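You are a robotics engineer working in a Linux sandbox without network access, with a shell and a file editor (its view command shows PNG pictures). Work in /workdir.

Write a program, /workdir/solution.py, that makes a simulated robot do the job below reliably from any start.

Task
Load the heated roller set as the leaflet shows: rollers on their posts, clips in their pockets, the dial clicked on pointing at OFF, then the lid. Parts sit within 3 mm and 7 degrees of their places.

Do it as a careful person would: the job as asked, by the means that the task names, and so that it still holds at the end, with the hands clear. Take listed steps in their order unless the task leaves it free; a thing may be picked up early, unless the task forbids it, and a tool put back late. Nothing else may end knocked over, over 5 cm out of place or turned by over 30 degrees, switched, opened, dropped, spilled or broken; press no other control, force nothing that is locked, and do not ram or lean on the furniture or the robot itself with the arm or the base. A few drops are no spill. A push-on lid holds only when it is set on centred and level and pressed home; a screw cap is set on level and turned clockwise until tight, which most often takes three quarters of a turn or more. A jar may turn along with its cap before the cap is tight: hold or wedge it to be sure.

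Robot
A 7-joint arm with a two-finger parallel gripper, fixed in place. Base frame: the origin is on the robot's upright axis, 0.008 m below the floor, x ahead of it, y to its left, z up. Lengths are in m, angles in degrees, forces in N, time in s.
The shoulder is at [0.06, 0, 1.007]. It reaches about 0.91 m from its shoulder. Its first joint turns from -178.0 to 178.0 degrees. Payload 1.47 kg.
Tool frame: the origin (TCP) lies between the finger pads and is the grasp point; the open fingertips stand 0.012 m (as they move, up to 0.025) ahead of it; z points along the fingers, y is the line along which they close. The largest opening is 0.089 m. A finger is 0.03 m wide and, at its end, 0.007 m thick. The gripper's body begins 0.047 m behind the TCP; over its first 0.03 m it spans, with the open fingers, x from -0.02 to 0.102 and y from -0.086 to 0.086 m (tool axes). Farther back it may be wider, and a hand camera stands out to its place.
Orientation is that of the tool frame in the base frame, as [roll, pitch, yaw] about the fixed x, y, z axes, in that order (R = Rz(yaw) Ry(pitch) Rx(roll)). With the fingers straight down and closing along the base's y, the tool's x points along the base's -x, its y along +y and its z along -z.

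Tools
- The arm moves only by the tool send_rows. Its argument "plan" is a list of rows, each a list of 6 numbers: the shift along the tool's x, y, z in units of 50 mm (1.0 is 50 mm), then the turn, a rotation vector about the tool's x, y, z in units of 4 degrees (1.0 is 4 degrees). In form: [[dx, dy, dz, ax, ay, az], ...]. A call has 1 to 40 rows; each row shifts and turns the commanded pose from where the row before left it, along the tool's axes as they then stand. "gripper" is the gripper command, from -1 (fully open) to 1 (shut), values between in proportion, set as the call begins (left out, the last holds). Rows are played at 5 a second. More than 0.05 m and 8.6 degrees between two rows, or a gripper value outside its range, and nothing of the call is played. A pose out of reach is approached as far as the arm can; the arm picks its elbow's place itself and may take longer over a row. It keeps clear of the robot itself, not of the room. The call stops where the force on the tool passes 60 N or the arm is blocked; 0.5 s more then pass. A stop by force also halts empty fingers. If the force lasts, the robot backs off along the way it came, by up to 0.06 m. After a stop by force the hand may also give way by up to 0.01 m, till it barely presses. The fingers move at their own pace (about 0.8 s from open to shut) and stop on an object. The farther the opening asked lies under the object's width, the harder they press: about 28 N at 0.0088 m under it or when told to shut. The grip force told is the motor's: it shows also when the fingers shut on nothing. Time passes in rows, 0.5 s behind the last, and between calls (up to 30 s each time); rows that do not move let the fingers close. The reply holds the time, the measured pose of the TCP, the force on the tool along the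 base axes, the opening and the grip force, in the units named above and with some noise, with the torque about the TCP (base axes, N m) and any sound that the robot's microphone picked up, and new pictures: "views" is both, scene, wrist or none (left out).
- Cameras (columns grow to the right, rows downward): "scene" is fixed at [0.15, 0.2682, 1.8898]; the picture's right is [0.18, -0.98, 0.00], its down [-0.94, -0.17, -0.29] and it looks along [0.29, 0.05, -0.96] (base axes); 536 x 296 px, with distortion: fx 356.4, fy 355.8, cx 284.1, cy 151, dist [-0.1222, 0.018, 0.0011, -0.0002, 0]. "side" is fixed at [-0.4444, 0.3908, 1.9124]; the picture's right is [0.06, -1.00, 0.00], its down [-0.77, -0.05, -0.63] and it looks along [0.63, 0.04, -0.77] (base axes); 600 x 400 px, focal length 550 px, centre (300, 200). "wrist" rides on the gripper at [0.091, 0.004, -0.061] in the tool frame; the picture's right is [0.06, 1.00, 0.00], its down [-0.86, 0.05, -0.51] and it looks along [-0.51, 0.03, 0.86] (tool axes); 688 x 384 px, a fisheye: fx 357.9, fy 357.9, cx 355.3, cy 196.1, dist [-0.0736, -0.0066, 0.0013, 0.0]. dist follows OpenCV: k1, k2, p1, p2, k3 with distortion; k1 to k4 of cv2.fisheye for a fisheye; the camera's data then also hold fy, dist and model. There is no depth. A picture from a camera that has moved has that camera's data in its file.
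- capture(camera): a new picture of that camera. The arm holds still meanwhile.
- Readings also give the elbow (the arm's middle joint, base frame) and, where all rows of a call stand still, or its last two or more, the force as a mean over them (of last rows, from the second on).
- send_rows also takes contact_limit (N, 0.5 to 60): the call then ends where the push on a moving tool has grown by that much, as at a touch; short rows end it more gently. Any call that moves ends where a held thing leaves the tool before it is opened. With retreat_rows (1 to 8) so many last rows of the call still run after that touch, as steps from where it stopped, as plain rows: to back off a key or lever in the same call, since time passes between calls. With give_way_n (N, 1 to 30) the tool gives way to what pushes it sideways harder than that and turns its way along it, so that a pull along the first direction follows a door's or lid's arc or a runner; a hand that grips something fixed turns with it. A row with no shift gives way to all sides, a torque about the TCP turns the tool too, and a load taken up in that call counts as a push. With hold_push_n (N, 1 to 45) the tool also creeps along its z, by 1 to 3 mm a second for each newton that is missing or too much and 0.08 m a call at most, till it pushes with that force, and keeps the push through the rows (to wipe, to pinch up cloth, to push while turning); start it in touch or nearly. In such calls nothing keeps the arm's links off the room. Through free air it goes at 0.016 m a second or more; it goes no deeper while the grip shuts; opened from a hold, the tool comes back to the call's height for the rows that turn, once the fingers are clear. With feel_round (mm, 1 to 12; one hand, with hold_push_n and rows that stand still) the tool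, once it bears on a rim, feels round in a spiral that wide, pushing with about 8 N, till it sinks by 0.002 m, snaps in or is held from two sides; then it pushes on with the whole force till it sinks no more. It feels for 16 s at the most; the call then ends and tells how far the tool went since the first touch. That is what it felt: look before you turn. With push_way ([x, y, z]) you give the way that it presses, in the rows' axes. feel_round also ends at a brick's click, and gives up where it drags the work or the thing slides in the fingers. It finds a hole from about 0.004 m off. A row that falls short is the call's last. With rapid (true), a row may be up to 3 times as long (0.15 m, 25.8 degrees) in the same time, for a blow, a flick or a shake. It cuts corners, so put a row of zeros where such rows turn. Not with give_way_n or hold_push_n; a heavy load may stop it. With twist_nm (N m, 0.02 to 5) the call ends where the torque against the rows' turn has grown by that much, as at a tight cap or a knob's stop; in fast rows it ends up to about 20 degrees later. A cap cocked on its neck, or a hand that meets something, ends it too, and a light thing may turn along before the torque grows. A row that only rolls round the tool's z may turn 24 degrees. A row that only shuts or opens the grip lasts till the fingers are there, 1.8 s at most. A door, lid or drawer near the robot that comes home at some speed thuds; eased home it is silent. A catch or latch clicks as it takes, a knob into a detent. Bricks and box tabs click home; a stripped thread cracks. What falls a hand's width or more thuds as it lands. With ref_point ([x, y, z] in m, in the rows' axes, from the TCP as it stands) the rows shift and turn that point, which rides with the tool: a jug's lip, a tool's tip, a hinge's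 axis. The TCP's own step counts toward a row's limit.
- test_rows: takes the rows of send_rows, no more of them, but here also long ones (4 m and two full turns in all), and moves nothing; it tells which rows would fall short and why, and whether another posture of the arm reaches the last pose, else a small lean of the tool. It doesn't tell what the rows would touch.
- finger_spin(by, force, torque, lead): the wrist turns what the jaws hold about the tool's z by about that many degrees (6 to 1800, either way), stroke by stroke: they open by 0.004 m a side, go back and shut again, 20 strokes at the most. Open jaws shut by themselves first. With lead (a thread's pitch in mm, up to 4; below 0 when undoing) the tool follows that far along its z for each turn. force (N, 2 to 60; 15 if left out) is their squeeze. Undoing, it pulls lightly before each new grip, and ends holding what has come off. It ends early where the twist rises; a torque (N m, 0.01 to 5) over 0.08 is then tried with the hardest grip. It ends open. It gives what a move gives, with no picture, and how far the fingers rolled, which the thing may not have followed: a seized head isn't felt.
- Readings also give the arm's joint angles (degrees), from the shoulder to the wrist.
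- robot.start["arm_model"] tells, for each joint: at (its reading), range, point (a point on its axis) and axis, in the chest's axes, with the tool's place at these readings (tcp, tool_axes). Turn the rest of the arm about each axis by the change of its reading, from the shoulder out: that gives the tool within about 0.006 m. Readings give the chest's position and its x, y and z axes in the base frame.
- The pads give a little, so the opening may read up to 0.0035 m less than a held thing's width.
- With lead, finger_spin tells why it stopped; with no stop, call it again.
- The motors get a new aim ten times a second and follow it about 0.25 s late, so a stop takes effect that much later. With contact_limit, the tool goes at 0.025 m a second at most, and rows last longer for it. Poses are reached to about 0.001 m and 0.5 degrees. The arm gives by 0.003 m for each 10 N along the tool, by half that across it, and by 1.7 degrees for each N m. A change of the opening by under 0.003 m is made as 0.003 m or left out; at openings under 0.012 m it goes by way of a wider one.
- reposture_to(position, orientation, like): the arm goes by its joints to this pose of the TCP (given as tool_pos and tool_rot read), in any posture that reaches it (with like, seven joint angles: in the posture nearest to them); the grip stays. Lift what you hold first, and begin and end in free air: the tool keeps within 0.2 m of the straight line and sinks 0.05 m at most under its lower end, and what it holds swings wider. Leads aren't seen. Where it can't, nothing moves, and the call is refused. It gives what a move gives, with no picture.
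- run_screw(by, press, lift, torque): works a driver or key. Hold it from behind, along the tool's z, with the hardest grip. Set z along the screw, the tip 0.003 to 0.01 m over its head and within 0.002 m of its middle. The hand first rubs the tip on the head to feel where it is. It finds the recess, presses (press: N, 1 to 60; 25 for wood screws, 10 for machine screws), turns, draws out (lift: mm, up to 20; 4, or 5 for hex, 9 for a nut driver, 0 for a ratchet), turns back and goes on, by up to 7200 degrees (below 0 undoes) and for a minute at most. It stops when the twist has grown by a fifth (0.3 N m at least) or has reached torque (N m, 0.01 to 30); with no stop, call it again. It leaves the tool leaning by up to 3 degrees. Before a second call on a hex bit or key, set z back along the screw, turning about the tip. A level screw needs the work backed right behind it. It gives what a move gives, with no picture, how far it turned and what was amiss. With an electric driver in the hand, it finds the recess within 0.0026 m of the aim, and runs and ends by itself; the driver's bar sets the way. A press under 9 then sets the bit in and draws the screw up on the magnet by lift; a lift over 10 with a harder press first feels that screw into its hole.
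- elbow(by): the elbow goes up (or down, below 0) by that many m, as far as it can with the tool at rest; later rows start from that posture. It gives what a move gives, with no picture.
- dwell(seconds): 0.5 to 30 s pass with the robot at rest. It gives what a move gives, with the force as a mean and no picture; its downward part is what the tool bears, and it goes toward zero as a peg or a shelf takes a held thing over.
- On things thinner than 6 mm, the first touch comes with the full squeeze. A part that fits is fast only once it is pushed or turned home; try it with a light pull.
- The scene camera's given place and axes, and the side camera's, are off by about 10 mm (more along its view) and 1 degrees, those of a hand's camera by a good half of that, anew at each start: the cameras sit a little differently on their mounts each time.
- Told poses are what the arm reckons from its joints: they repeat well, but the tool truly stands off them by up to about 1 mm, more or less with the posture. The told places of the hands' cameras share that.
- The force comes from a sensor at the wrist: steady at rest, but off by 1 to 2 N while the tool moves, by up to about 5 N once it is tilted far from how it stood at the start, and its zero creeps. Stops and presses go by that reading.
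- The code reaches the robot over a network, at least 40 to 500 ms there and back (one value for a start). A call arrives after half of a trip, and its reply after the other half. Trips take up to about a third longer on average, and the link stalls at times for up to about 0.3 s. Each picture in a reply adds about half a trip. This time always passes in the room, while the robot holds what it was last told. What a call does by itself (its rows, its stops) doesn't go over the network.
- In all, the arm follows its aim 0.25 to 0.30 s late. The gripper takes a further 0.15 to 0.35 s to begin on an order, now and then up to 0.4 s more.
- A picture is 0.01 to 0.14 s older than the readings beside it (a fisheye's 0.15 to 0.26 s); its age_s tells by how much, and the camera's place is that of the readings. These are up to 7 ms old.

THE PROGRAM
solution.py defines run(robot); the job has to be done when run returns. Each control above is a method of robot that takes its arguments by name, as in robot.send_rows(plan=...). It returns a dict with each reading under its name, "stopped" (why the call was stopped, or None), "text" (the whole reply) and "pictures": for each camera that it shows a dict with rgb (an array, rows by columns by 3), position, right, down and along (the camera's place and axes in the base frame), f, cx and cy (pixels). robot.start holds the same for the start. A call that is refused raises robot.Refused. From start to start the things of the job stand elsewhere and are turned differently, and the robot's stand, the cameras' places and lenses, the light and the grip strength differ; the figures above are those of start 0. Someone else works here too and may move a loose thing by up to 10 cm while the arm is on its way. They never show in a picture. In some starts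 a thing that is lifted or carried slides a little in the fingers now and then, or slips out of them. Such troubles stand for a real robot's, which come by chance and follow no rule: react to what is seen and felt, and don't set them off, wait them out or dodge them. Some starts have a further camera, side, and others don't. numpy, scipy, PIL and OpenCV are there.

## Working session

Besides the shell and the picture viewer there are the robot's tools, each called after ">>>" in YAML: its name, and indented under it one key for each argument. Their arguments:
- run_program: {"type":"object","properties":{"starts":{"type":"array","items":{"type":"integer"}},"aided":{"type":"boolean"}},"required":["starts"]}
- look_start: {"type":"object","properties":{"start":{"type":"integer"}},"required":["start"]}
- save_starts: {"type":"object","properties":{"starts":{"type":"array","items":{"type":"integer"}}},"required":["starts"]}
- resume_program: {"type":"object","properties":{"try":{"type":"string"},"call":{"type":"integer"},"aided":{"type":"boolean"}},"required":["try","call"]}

Start 0 reads:
time: 0.0
tool_pos: [0.4695, 0.0071, 1.054]
tool_rot: [180.0, 0.0, -180.0]
wrist_force: [0.0, 0.0, 0.0]
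torque: [0.0, 0.0, 0.0]
finger_gap: 0.0888
grasp_force: 0.0
joint angles: [83.8, -40.1, -60.8, 114.5, -34.3, 88.2, -148.8]
elbow: [0.0869, -0.173, 1.2478]
chest position: [0.0, 0.0, 1.007]
chest axes: [[1.0, -0.0002, 0.0], [0.0002, 1.0, 0.0], [0.0, 0.0, 1.0]]
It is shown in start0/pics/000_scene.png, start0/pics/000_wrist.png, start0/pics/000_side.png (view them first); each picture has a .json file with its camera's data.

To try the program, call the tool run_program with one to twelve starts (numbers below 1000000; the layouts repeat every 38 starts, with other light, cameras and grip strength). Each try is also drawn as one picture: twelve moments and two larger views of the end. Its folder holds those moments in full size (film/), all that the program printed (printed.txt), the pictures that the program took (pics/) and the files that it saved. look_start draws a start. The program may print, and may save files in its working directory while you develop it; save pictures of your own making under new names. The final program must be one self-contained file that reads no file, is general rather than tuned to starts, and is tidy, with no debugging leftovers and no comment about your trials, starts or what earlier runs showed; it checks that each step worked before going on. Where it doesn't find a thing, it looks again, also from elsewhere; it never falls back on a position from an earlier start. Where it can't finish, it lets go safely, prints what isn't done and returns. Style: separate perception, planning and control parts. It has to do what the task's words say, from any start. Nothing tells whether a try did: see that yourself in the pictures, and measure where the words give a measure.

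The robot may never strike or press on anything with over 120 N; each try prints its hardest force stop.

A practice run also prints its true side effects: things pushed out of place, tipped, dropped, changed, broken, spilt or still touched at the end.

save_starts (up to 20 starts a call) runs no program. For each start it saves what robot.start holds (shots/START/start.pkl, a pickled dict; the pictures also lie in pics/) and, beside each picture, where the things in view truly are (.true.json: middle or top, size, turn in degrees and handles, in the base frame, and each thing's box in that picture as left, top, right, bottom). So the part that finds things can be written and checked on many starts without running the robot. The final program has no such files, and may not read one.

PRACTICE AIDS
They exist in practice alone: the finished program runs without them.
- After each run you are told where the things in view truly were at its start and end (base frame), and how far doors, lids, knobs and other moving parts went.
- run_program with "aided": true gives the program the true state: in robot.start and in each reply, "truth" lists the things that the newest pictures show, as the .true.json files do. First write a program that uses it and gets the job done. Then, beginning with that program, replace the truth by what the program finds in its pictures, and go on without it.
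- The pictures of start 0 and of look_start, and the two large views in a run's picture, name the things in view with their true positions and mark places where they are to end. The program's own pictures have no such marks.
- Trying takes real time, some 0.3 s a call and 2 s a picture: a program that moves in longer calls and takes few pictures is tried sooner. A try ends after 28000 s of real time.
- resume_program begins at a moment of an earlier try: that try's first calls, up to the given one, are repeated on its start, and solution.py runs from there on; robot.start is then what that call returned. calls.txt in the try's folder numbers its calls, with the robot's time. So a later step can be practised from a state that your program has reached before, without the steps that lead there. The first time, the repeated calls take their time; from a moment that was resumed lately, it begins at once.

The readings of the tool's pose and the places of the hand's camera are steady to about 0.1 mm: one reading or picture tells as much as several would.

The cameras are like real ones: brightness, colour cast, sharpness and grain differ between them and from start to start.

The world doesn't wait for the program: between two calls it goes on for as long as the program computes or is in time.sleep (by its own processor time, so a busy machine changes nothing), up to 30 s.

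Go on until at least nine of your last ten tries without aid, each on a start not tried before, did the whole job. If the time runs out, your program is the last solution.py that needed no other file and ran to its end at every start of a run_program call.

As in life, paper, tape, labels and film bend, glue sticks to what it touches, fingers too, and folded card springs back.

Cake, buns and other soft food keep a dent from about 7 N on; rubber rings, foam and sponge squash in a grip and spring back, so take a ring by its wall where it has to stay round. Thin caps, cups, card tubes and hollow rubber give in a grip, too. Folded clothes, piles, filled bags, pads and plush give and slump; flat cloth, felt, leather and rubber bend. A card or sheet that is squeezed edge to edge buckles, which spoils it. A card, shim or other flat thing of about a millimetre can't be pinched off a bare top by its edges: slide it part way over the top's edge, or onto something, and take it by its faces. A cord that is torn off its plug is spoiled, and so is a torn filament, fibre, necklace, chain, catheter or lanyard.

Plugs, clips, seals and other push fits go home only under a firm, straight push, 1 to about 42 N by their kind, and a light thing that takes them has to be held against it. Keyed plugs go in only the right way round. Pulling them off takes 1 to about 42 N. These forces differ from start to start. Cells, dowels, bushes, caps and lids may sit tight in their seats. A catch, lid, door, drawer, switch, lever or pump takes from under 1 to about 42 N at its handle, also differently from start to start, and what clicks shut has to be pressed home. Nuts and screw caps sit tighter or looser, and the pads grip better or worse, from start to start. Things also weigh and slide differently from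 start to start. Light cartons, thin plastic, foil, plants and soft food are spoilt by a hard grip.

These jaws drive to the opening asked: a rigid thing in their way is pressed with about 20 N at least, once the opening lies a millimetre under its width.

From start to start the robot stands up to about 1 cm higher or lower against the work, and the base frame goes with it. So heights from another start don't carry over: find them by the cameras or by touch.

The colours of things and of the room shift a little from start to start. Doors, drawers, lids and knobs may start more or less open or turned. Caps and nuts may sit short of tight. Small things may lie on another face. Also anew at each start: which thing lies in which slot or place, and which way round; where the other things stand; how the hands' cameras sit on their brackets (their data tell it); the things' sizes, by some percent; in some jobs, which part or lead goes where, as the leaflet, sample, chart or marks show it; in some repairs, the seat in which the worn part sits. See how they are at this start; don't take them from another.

```bash
cd /workdir; ls -laR . | head -50; cat start0/pics/*.json; nproc; free -g; python3 -c "import cv2, scipy, numpy; print(cv2.__version__, scipy.__version__, numpy.__version__)"
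```

```text
.:
total 16
drwxr-xr-x  4 agent agent 4096 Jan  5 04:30 .
drwxr-xr-x 22 root  root  4096 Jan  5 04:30 ..
drwxr-xr-x  2 agent agent 4096 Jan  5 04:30 pics
drwxr-xr-x  3 agent agent 4096 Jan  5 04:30 start0

./pics:
total 8
drwxr-xr-x 2 agent agent 4096 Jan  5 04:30 .
drwxr-xr-x 4 agent agent 4096 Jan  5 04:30 ..

./start0:
total 12
drwxr-xr-x 3 agent agent 4096 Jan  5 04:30 .
drwxr-xr-x 4 agent agent 4096 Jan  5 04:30 ..
drwxr-xr-x 2 agent agent 4096 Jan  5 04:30 pics

./start0/pics:
total 968
drwxr-xr-x 2 agent agent   4096 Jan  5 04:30 .
drwxr-xr-x 3 agent agent   4096 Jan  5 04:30 ..
-rw-r--r-- 1 agent agent    272 Jan  1  1970 000_scene.json
-rw-r--r-- 1 agent agent 229550 Jan  1  1970 000_scene.png
-rw-r--r-- 1 agent agent    199 Jan  1  1970 000_side.json
-rw-r--r-- 1 agent agent 409446 Jan  1  1970 000_side.png
-rw-r--r-- 1 agent agent    272 Jan  1  1970 000_wrist.json
-rw-r--r-- 1 agent agent 324250 Jan  1  1970 000_wrist.png
{"position": [0.15, 0.2682, 1.8898], "right": [0.1755, -0.9845, 0.0], "down": [-0.9421, -0.168, -0.2901], "along": [0.2856, 0.0509, -0.957], "f": 356.4, "cx": 284.1, "cy": 151.0, "fy": 355.8, "dist": [-0.1222, 0.018, 0.0011, -0.0002, 0], "model": "radial", "age_s": 0.053}{"position": [-0.4444, 0.3908, 1.9124], "right": [0.0609, -0.9981, 0.0], "down": [-0.7722, -0.0471, -0.6337], "along": [0.6325, 0.0386, -0.7736], "f": 549.5, "cx": 300.0, "cy": 200.0, "age_s": 0.055}{"position": [0.3767, 0.0113, 1.1146], "right": [-0.0549, 0.9985, 0.0008], "down": [0.8589, 0.0468, 0.5099], "along": [0.5091, 0.0287, -0.8603], "f": 357.9, "cx": 355.3, "cy": 196.1, "fy": 357.9, "dist": [-0.0736, -0.0066, 0.0013, 0.0], "model": "fisheye", "age_s": 0.184}2
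               total        used        free      shared  buff/cache   available
Mem:               3           0           3           0           0           3
Swap:              0           0           0
4.12.0 1.16.1 2.3.5
```

View /workdir/start0/pics/000_scene.png

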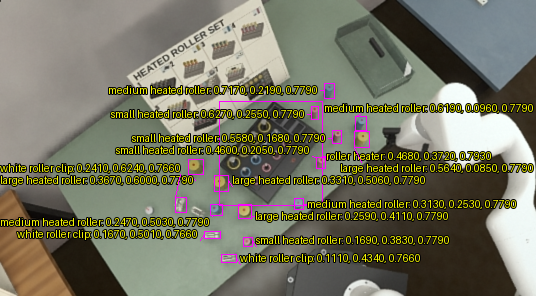

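View /workdir/start0/pics/000_wrist.png

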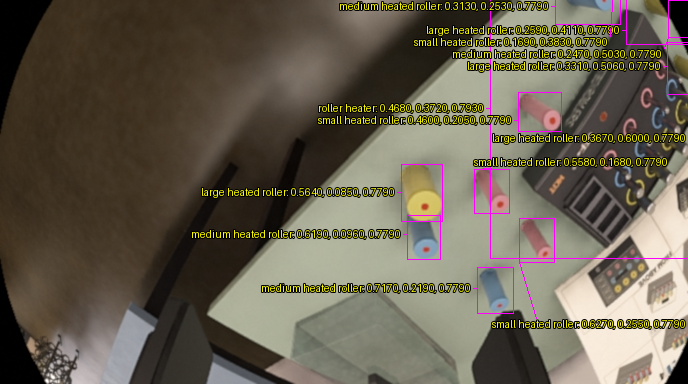

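View /workdir/start0/pics/000_side.png

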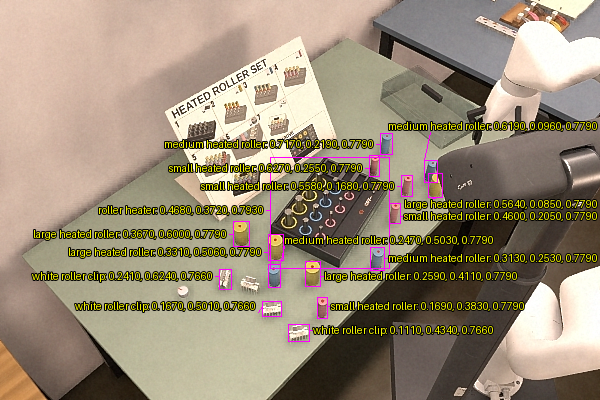

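>>> save_starts:
  starts: [0,1,2,3,4,5,6,7,8,9,10,11,12,13,14,15,16,17,18,19]

```text
shots/0: start.pkl, pics/000_scene.true.json, pics/000_wrist.true.json, pics/000_side.true.json
shots/1: start.pkl, pics/000_scene.true.json, pics/000_wrist.true.json, pics/000_side.true.json
shots/2: start.pkl, pics/000_scene.true.json, pics/000_wrist.true.json, pics/000_side.true.json
shots/3: start.pkl, pics/000_scene.true.json, pics/000_wrist.true.json, pics/000_side.true.json
shots/4: start.pkl, pics/000_scene.true.json, pics/000_wrist.true.json, pics/000_side.true.json
shots/5: start.pkl, pics/000_scene.true.json, pics/000_wrist.true.json, pics/000_side.true.json
shots/6: start.pkl, pics/000_scene.true.json, pics/000_wrist.true.json, pics/000_side.true.json
shots/7: start.pkl, pics/000_scene.true.json, pics/000_wrist.true.json, pics/000_side.true.json
shots/8: start.pkl, pics/000_scene.true.json, pics/000_wrist.true.json, pics/000_side.true.json
shots/9: start.pkl, pics/000_scene.true.json, pics/000_wrist.true.json, pics/000_side.true.json
shots/10: start.pkl, pics/000_scene.true.json, pics/000_wrist.true.json, pics/000_side.true.json
shots/11: start.pkl, pics/000_scene.true.json, pics/000_wrist.true.json, pics/000_side.true.json
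shots/12: start.pkl, pics/000_scene.true.json, pics/000_wrist.true.json, pics/000_side.true.json
shots/13: start.pkl, pics/000_scene.true.json, pics/000_wrist.true.json, pics/000_side.true.json
shots/14: start.pkl, pics/000_scene.true.json, pics/000_wrist.true.json, pics/000_side.true.json
shots/15: start.pkl, pics/000_scene.true.json, pics/000_wrist.true.json, pics/000_side.true.json
shots/16: start.pkl, pics/000_scene.true.json, pics/000_wrist.true.json, pics/000_side.true.json
shots/17: start.pkl, pics/000_scene.true.json, pics/000_wrist.true.json, pics/000_side.true.json
shots/18: start.pkl, pics/000_scene.true.json, pics/000_wrist.true.json, pics/000_side.true.json
shots/19: start.pkl, pics/000_scene.true.json, pics/000_wrist.true.json, pics/000_side.true.json
```

>>> look_start:
  start: 1

```text
time: 0.0
tool_pos: [0.4626, -0.014, 1.0104]
tool_rot: [179.9, 0.1, 179.9]
wrist_force: [0.0, 0.0, 0.0]
torque: [0.0, 0.0, 0.0]
finger_gap: 0.0888
grasp_force: 0.0
joint angles: [69.2, -32.3, -58.5, 123.3, -27.9, 76.5, -157.8]
elbow: [0.054, -0.141, 1.269]
chest position: [-0.0, 0.0, 1.007]
chest axes: [[1.0, 0.0003, 0.0], [-0.0003, 1.0, 0.0], [0.0, 0.0, 1.0]]
pictures: runs/002_start1/pics/000_scene.png, runs/002_start1/pics/000_wrist.png, runs/002_start1/pics/000_side.png
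```

>>> save_starts:
  starts: [20,21,22,23,24,25,26,27,28,29,30,31,32,33,34,35,36,37]

```text
shots/20: start.pkl, pics/000_scene.true.json, pics/000_wrist.true.json, pics/000_side.true.json
shots/21: start.pkl, pics/000_scene.true.json, pics/000_wrist.true.json, pics/000_side.true.json
shots/22: start.pkl, pics/000_scene.true.json, pics/000_wrist.true.json, pics/000_side.true.json
shots/23: start.pkl, pics/000_scene.true.json, pics/000_wrist.true.json, pics/000_side.true.json
shots/24: start.pkl, pics/000_scene.true.json, pics/000_wrist.true.json, pics/000_side.true.json
shots/25: start.pkl, pics/000_scene.true.json, pics/000_wrist.true.json, pics/000_side.true.json
shots/26: start.pkl, pics/000_scene.true.json, pics/000_wrist.true.json, pics/000_side.true.json
shots/27: start.pkl, pics/000_scene.true.json, pics/000_wrist.true.json, pics/000_side.true.json
shots/28: start.pkl, pics/000_scene.true.json, pics/000_wrist.true.json, pics/000_side.true.json
shots/29: start.pkl, pics/000_scene.true.json, pics/000_wrist.true.json, pics/000_side.true.json
shots/30: start.pkl, pics/000_scene.true.json, pics/000_wrist.true.json, pics/000_side.true.json
shots/31: start.pkl, pics/000_scene.true.json, pics/000_wrist.true.json, pics/000_side.true.json
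shots/32: start.pkl, pics/000_scene.true.json, pics/000_wrist.true.json, pics/000_side.true.json
shots/33: start.pkl, pics/000_scene.true.json, pics/000_wrist.true.json, pics/000_side.true.json
shots/34: start.pkl, pics/000_scene.true.json, pics/000_wrist.true.json, pics/000_side.true.json
shots/35: start.pkl, pics/000_scene.true.json, pics/000_wrist.true.json, pics/000_side.true.json
shots/36: start.pkl, pics/000_scene.true.json, pics/000_wrist.true.json, pics/000_side.true.json
shots/37: start.pkl, pics/000_scene.true.json, pics/000_wrist.true.json, pics/000_side.true.json
```

```bash
cd /workdir; ls shots/0 shots/0/pics; cat shots/0/pics/000_scene.true.json; echo; python3 -c "
import pickle
d=pickle.load(open('shots/0/start.pkl','rb'))
for k,v in d.items():
    if k=='pictures':
        for c,p in v.items(): print(c,{a:(b if a!='rgb' else b.shape) for a,b in p.items()})
    else: print(k,v)
"
```

```text
shots/0:
pics
start.pkl

shots/0/pics:
000_scene.json
000_scene.png
000_scene.true.json
000_side.json
000_side.png
000_side.true.json
000_wrist.json
000_wrist.png
000_wrist.true.json
{"time_s": 0.0, "things": [{"name": "roller heater", "centre": [0.468, 0.372, 0.793], "size": [0.286, 0.203, 0.09], "yaw": -27.0, "tilt": 0, "foot_top_z": [0.748, 0.838], "box": [219, 101, 322, 205]}, {"name": "large heated roller", "centre": [0.259, 0.411, 0.779], "size": [0.036, 0.036, 0.062], "yaw": -37.0, "tilt": 0, "foot_top_z": [0.748, 0.81], "box": [238, 204, 251, 218]}, {"name": "large heated roller", "centre": [0.331, 0.506, 0.779], "size": [0.036, 0.036, 0.062], "yaw": 177.0, "tilt": 0, "foot_top_z": [0.748, 0.81], "box": [214, 175, 228, 191]}, {"name": "large heated roller", "centre": [0.564, 0.085, 0.779], "size": [0.036, 0.036, 0.062], "yaw": 116.0, "tilt": 0, "foot_top_z":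 [0.748, 0.81], "box": [354, 131, 369, 147]}, {"name": "large heated roller", "centre": [0.367, 0.6, 0.779], "size": [0.036, 0.036, 0.062], "yaw": -159.0, "tilt": 0, "foot_top_z": [0.748, 0.81], "box": [188, 159, 203, 174]}, {"name": "medium heated roller", "centre": [0.619, 0.096, 0.779], "size": [0.028, 0.028, 0.062], "yaw": -65.0, "tilt": 0, "foot_top_z": [0.748, 0.81], "box": [355, 116, 366, 130]}, {"name": "medium heated roller", "centre": [0.313, 0.253, 0.779], "size": [0.028, 0.028, 0.062], "yaw": -37.0, "tilt": 0, "foot_top_z": [0.748, 0.81], "box": [294, 198, 303, 209]}, {"name": "medium heated roller", "centre": [0.247, 0.503, 0.779], "size": [0.028, 0.028, 0.062], "yaw": -171.0, "tilt": 0, "foot_top_z": [0.748, 0.81], "box": [210, 204, 222, 215]}, {"name": "medium heated roller", "centre": [0.717, 0.219, 0.779], "size": [0.028, 0.028, 0.062], "yaw": -96.0, "tilt": 0, "foot_top_z": [0.748, 0.81], "box": [324, 83, 334, 98]}, {"name": "small heated roller", "centre": [0.558, 0.168, 0.779], "size": [0.022, 0.022, 0.062], "yaw": -78.0, "tilt": 0, "foot_top_z": [0.748, 0.81], "box": [332, 130, 341, 143]}, {"name": "small heated roller", "centre": [0.169, 0.383, 0.779], "size": [0.022, 0.022, 0.062], "yaw": -33.0, "tilt": 0, "foot_top_z": [0.748, 0.81], "box": [243, 237, 252, 246]}, {"name": "small heated roller", "centre": [0.46, 0.205, 0.779], "size": [0.022, 0.022, 0.062], "yaw": -42.0, "tilt": 0, "foot_top_z": [0.748, 0.81], "box": [316, 157, 325, 168]}, {"name": "small heated roller", "centre": [0.627, 0.255, 0.779], "size": [0.022, 0.022, 0.062], "yaw": 61.0, "tilt": 0, "foot_top_z": [0.748, 0.81], "box": [311, 106, 318, 119]}, {"name": "white roller clip", "centre": [0.111, 0.434, 0.766], "size": [0.043, 0.021, 0.036], "yaw": -72.0, "tilt": 0, "foot_top_z": [0.748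, 0.784], "box": [221, 254, 236, 262]}, {"name": "white roller clip", "centre": [0.167, 0.501, 0.766], "size": [0.043, 0.021, 0.036], "yaw": -78.0, "tilt": 0, "foot_top_z": [0.748, 0.784], "box": [204, 231, 220, 238]}, {"name": "white roller clip", "centre": [0.241, 0.624, 0.766], "size": [0.043, 0.021, 0.036], "yaw": 176.0, "tilt": 0, "foot_top_z": [0.748, 0.784], "box": [175, 197, 186, 212]}]}
stopped None
text time: 0.0
tool_pos: [0.4695, 0.0071, 1.054]
tool_rot: [180.0, 0.0, -180.0]
wrist_force: [0.0, 0.0, 0.0]
torque: [0.0, 0.0, 0.0]
finger_gap: 0.0888
grasp_force: 0.0
joint angles: [83.8, -40.1, -60.8, 114.5, -34.3, 88.2, -148.8]
elbow: [0.0869, -0.173, 1.2478]
chest position: [0.0, 0.0, 1.007]
chest axes: [[1.0, -0.0002, 0.0], [0.0002, 1.0, 0.0], [0.0, 0.0, 1.0]]
time 0.0
tool_pos [0.4695, 0.0071, 1.054]
tool_rot [180.0, 0.0, -180.0]
wrist_force [0.0, 0.0, 0.0]
torque [0.0, 0.0, 0.0]
finger_gap 0.0888
grasp_force 0.0
joint angles [83.8, -40.1, -60.8, 114.5, -34.3, 88.2, -148.8]
elbow [0.0869, -0.173, 1.2478]
chest position [0.0, 0.0, 1.007]
chest axes [[1.0, -0.0002, 0.0], [0.0002, 1.0, 0.0], [0.0, 0.0, 1.0]]
scene {'position': array([0.15  , 0.2682, 1.8898]), 'right': array([ 0.1755, -0.9845,  0.    ]), 'down': array([-0.9421, -0.168 , -0.2901]), 'along': array([ 0.2856,  0.0509, -0.957 ]), 'f': 356.4, 'cx': 284.1, 'cy': 151.0, 'fy': 355.8, 'dist': array([-0.1222,  0.018 ,  0.0011, -0.0002,  0.    ]), 'model': 'radial', 'age_s': 0.053, 'rgb': (296, 536, 3)}
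wrist {'position': array([0.3767, 0.0113, 1.1146]), 'right': array([-5.490e-02,  9.985e-01,  8.000e-04]), 'down': array([0.8589, 0.0468, 0.5099]), 'along': array([ 0.5091,  0.0287, -0.8603]), 'f': 357.9, 'cx': 355.3, 'cy': 196.1, 'fy': 357.9, 'dist': array([-0.0736, -0.0066,  0.0013,  0.    ]), 'model': 'fisheye', 'age_s': 0.184, 'rgb': (384, 688, 3)}
side {'position': array([-0.4444,  0.3908,  1.9124]), 'right': array([ 0.0609, -0.9981,  0.    ]), 'down': array([-0.7722, -0.0471, -0.6337]), 'along': array([ 0.6325,  0.0386, -0.7736]), 'f': 549.5, 'cx': 300.0, 'cy': 200.0, 'age_s': 0.055, 'rgb': (400, 600, 3)}
arm_model {'at': [83.8, -40.11, -60.8, 114.54, -34.26, 88.19, -148.78], 'range': [[-175.0, 175.0], [-116.0, 118.0], [-175.0, 175.0], [-3.0, 181.0], [-175.0, 175.0], [-95.0, 178.0], [-175.0, 175.0]], 'point': [[0.06, 0.0, 0.0], [0.06, 0.0, 0.0], [0.0396, -0.1877, 0.2241], [0.0873, -0.1732, 0.2406], [0.4045, -0.0321, 0.2937], [0.4045, -0.0321, 0.2937], [0.4695, 0.0072, 0.1967]], 'axis': [[0.0, 0.0, 1.0], [-0.9941, 0.108, 0.0], [-0.0696, -0.6405, 0.7648], [-0.4128, 0.7164, 0.5625], [0.855, 0.5176, -0.0317], [-0.5179, 0.8554, -0.0003], [0.0, -0.0003, -1.0]], 'slides': [False, False, False, False, False, False, False], 'tcp': [0.4695, 0.0072, 0.0469], 'tool_axes': [[-1.0, 0.0006, 0.0], [0.0006, 1.0, -0.0003], [0.0, -0.0003, -1.0]]}
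```

```bash
cd /workdir; mkdir -p tmp; cat > tmp/m.py <<'E'
import pickle, cv2, numpy as np
ims=[]
for s in range(38):
    d=pickle.load(open(f'shots/{s}/start.pkl','rb'))
    ims.append(d['pictures']['scene']['rgb'][:,:,::-1].copy())
    print(s, d['tool_pos'], ims[-1].shape, list(d['pictures']), d['pictures']['scene']['position'], d['pictures']['wrist']['rgb'].shape, d['pictures']['wrist']['f'])
    cv2.putText(ims[-1],str(s),(5,20),0,0.7,(0,255,255),2)
for k in range(0,38,12):
    sub=[cv2.resize(i,(536,296)) for i in ims[k:k+12]]
    while len(sub)<12: sub.append(np.zeros_like(sub[0]))
    cv2.imwrite(f'tmp/sheet{k}.png',np.vstack([np.hstack(sub[i:i+3]) for i in range(0,12,3)]))
d=pickle.load(open(f'shots/0/start.pkl','rb'))
cv2.imwrite('tmp/a.png',cv2.resize(d['pictures']['side']['rgb'][20:360,130:500,::-1],None,fx=4,fy=4,interpolation=cv2.INTER_CUBIC))
E
python3 tmp/m.py
```

```text
0 [0.4695, 0.0071, 1.054] (296, 536, 3) ['scene', 'wrist', 'side'] [0.15   0.2682 1.8898] (384, 688, 3) 357.9
1 [0.4626, -0.014, 1.0104] (296, 536, 3) ['scene', 'wrist', 'side'] [0.2779 0.0755 1.9091] (384, 688, 3) 357.0
2 [0.3899, -0.3564, 0.9944] (296, 536, 3) ['scene', 'wrist', 'side'] [0.7197 0.0836 1.8759] (384, 688, 3) 345.8
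3 [0.4372, -0.1359, 1.0548] (296, 536, 3) ['scene', 'wrist', 'side'] [ 0.3007 -0.0808  1.8468] (384, 688, 3) 364.4
4 [0.4747, -0.0606, 1.0313] (296, 536, 3) ['scene', 'wrist', 'side'] [ 0.4311 -0.0687  1.9604] (384, 688, 3) 355.7
5 [0.3636, 0.391, 1.0849] (296, 536, 3) ['scene', 'wrist', 'side'] [0.6701 0.5197 2.218 ] (384, 688, 3) 354.6
6 [0.2169, 0.2853, 1.0959] (296, 536, 3) ['scene', 'wrist', 'side'] [0.2975 0.1681 1.8829] (384, 688, 3) 350.9
7 [0.4502, 0.1069, 0.9977] (296, 536, 3) ['scene', 'wrist', 'side'] [ 0.2233 -0.0801  1.9307] (384, 688, 3) 347.3
8 [0.3916, -0.0006, 1.0886] (296, 536, 3) ['scene', 'wrist', 'side'] [0.0241 0.1471 1.842 ] (384, 688, 3) 363.8
9 [0.3101, 0.2695, 1.0273] (296, 536, 3) ['scene', 'wrist', 'side'] [ 0.1891 -0.0031  1.8466] (384, 688, 3) 326.6
10 [0.0183, 0.4928, 1.0904] (296, 536, 3) ['scene', 'wrist', 'side'] [ 0.4033 -0.0826  1.8483] (384, 688, 3) 348.2
11 [0.1172, 0.4191, 1.0773] (296, 536, 3) ['scene', 'wrist', 'side'] [ 0.3739 -0.0218  1.827 ] (384, 688, 3) 345.8
12 [0.4732, 0.2484, 0.9973] (296, 536, 3) ['scene', 'wrist', 'side'] [0.2105 0.2778 1.958 ] (384, 688, 3) 340.9
13 [0.4393, 0.0497, 1.0328] (296, 536, 3) ['scene', 'wrist', 'side'] [ 0.3904 -0.1416  1.8058] (384, 688, 3) 334.4
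14 [0.0851, 0.4546, 1.0433] (296, 536, 3) ['scene', 'wrist', 'side'] [0.521  0.2678 1.9234] (384, 688, 3) 349.5
15 [0.4658, 0.0763, 1.07] (296, 536, 3) ['scene', 'wrist', 'side'] [8.5820e-01 1.6000e-03 2.1812e+00] (384, 688, 3) 343.0
16 [0.2122, 0.4611, 1.0198] (296, 536, 3) ['scene', 'wrist', 'side'] [0.3358 0.0244 1.9589] (384, 688, 3) 329.4
17 [0.2027, 0.3038, 1.0562] (296, 536, 3) ['scene', 'wrist', 'side'] [0.54   0.1014 1.8444] (384, 688, 3) 335.3
18 [0.1087, 0.392, 1.0258] (296, 536, 3) ['scene', 'wrist', 'side'] [0.1575 0.3538 1.812 ] (384, 688, 3) 343.6
19 [0.2752, 0.325, 1.0879] (296, 536, 3) ['scene', 'wrist', 'side'] [0.1369 0.0805 1.8648] (384, 688, 3) 348.2
20 [0.2078, 0.3177, 1.0854] (296, 536, 3) ['scene', 'wrist', 'side'] [ 0.1978 -0.1249  2.209 ] (384, 688, 3) 345.6
21 [0.4339, 0.1063, 1.0606] (296, 536, 3) ['scene', 'wrist', 'side'] [0.0383 0.2184 1.8883] (384, 688, 3) 354.2
22 [0.2852, 0.3117, 1.0621] (296, 536, 3) ['scene', 'wrist', 'side'] [0.3147 0.4337 1.9068] (384, 688, 3) 350.9
23 [0.4503, 0.1321, 0.9963] (296, 536, 3) ['scene', 'wrist', 'side'] [0.5049 0.1771 1.9266] (384, 688, 3) 365.2
24 [0.4402, -0.1415, 1.0526] (296, 536, 3) ['scene', 'wrist', 'side'] [0.3633 0.0879 1.9081] (384, 688, 3) 315.8
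25 [0.2059, 0.4523, 1.0397] (296, 536, 3) ['scene', 'wrist', 'side'] [0.8756 0.0873 2.1763] (384, 688, 3) 354.1
26 [0.1605, 0.422, 1.0458] (296, 536, 3) ['scene', 'wrist', 'side'] [0.2136 0.0865 1.8777] (384, 688, 3) 350.2
27 [0.4577, -0.0694, 1.0608] (296, 536, 3) ['scene', 'wrist', 'side'] [ 0.3295 -0.0287  1.8612] (384, 688, 3) 334.7
28 [0.4138, 0.338, 1.0366] (296, 536, 3) ['scene', 'wrist', 'side'] [ 0.2584 -0.0725  2.181 ] (384, 688, 3) 342.0
29 [0.3905, 0.03, 1.0879] (296, 536, 3) ['scene', 'wrist', 'side'] [ 0.3878 -0.142   1.8598] (384, 688, 3) 338.4
30 [0.4153, 0.083, 1.0545] (296, 536, 3) ['scene', 'wrist', 'side'] [0.4201 0.0188 1.8979] (384, 688, 3) 341.9
31 [0.3629, 0.1472, 1.0918] (296, 536, 3) ['scene', 'wrist', 'side'] [0.4486 0.0305 1.8728] (384, 688, 3) 359.5
32 [0.4128, 0.068, 1.108] (296, 536, 3) ['scene', 'wrist', 'side'] [0.3367 0.0709 1.8542] (384, 688, 3) 325.6
33 [0.4959, -0.195, 0.9977] (296, 536, 3) ['scene', 'wrist', 'side'] [ 0.6357 -0.0168  1.8911] (384, 688, 3) 349.2
34 [0.437, 0.3066, 1.0015] (296, 536, 3) ['scene', 'wrist', 'side'] [ 0.3303 -0.3506  1.8653] (384, 688, 3) 346.4
35 [0.0232, 0.3634, 1.0726] (296, 536, 3) ['scene', 'wrist', 'side'] [ 0.279  -0.1196  1.888 ] (384, 688, 3) 336.7
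36 [0.3924, 0.1604, 1.0473] (296, 536, 3) ['scene', 'wrist', 'side'] [ 0.1689 -0.094   2.1951] (384, 688, 3) 339.0
37 [0.4498, 0.2875, 1.0042] (296, 536, 3) ['scene', 'wrist', 'side'] [0.5241 0.2042 1.9049] (384, 688, 3) 327.2
```

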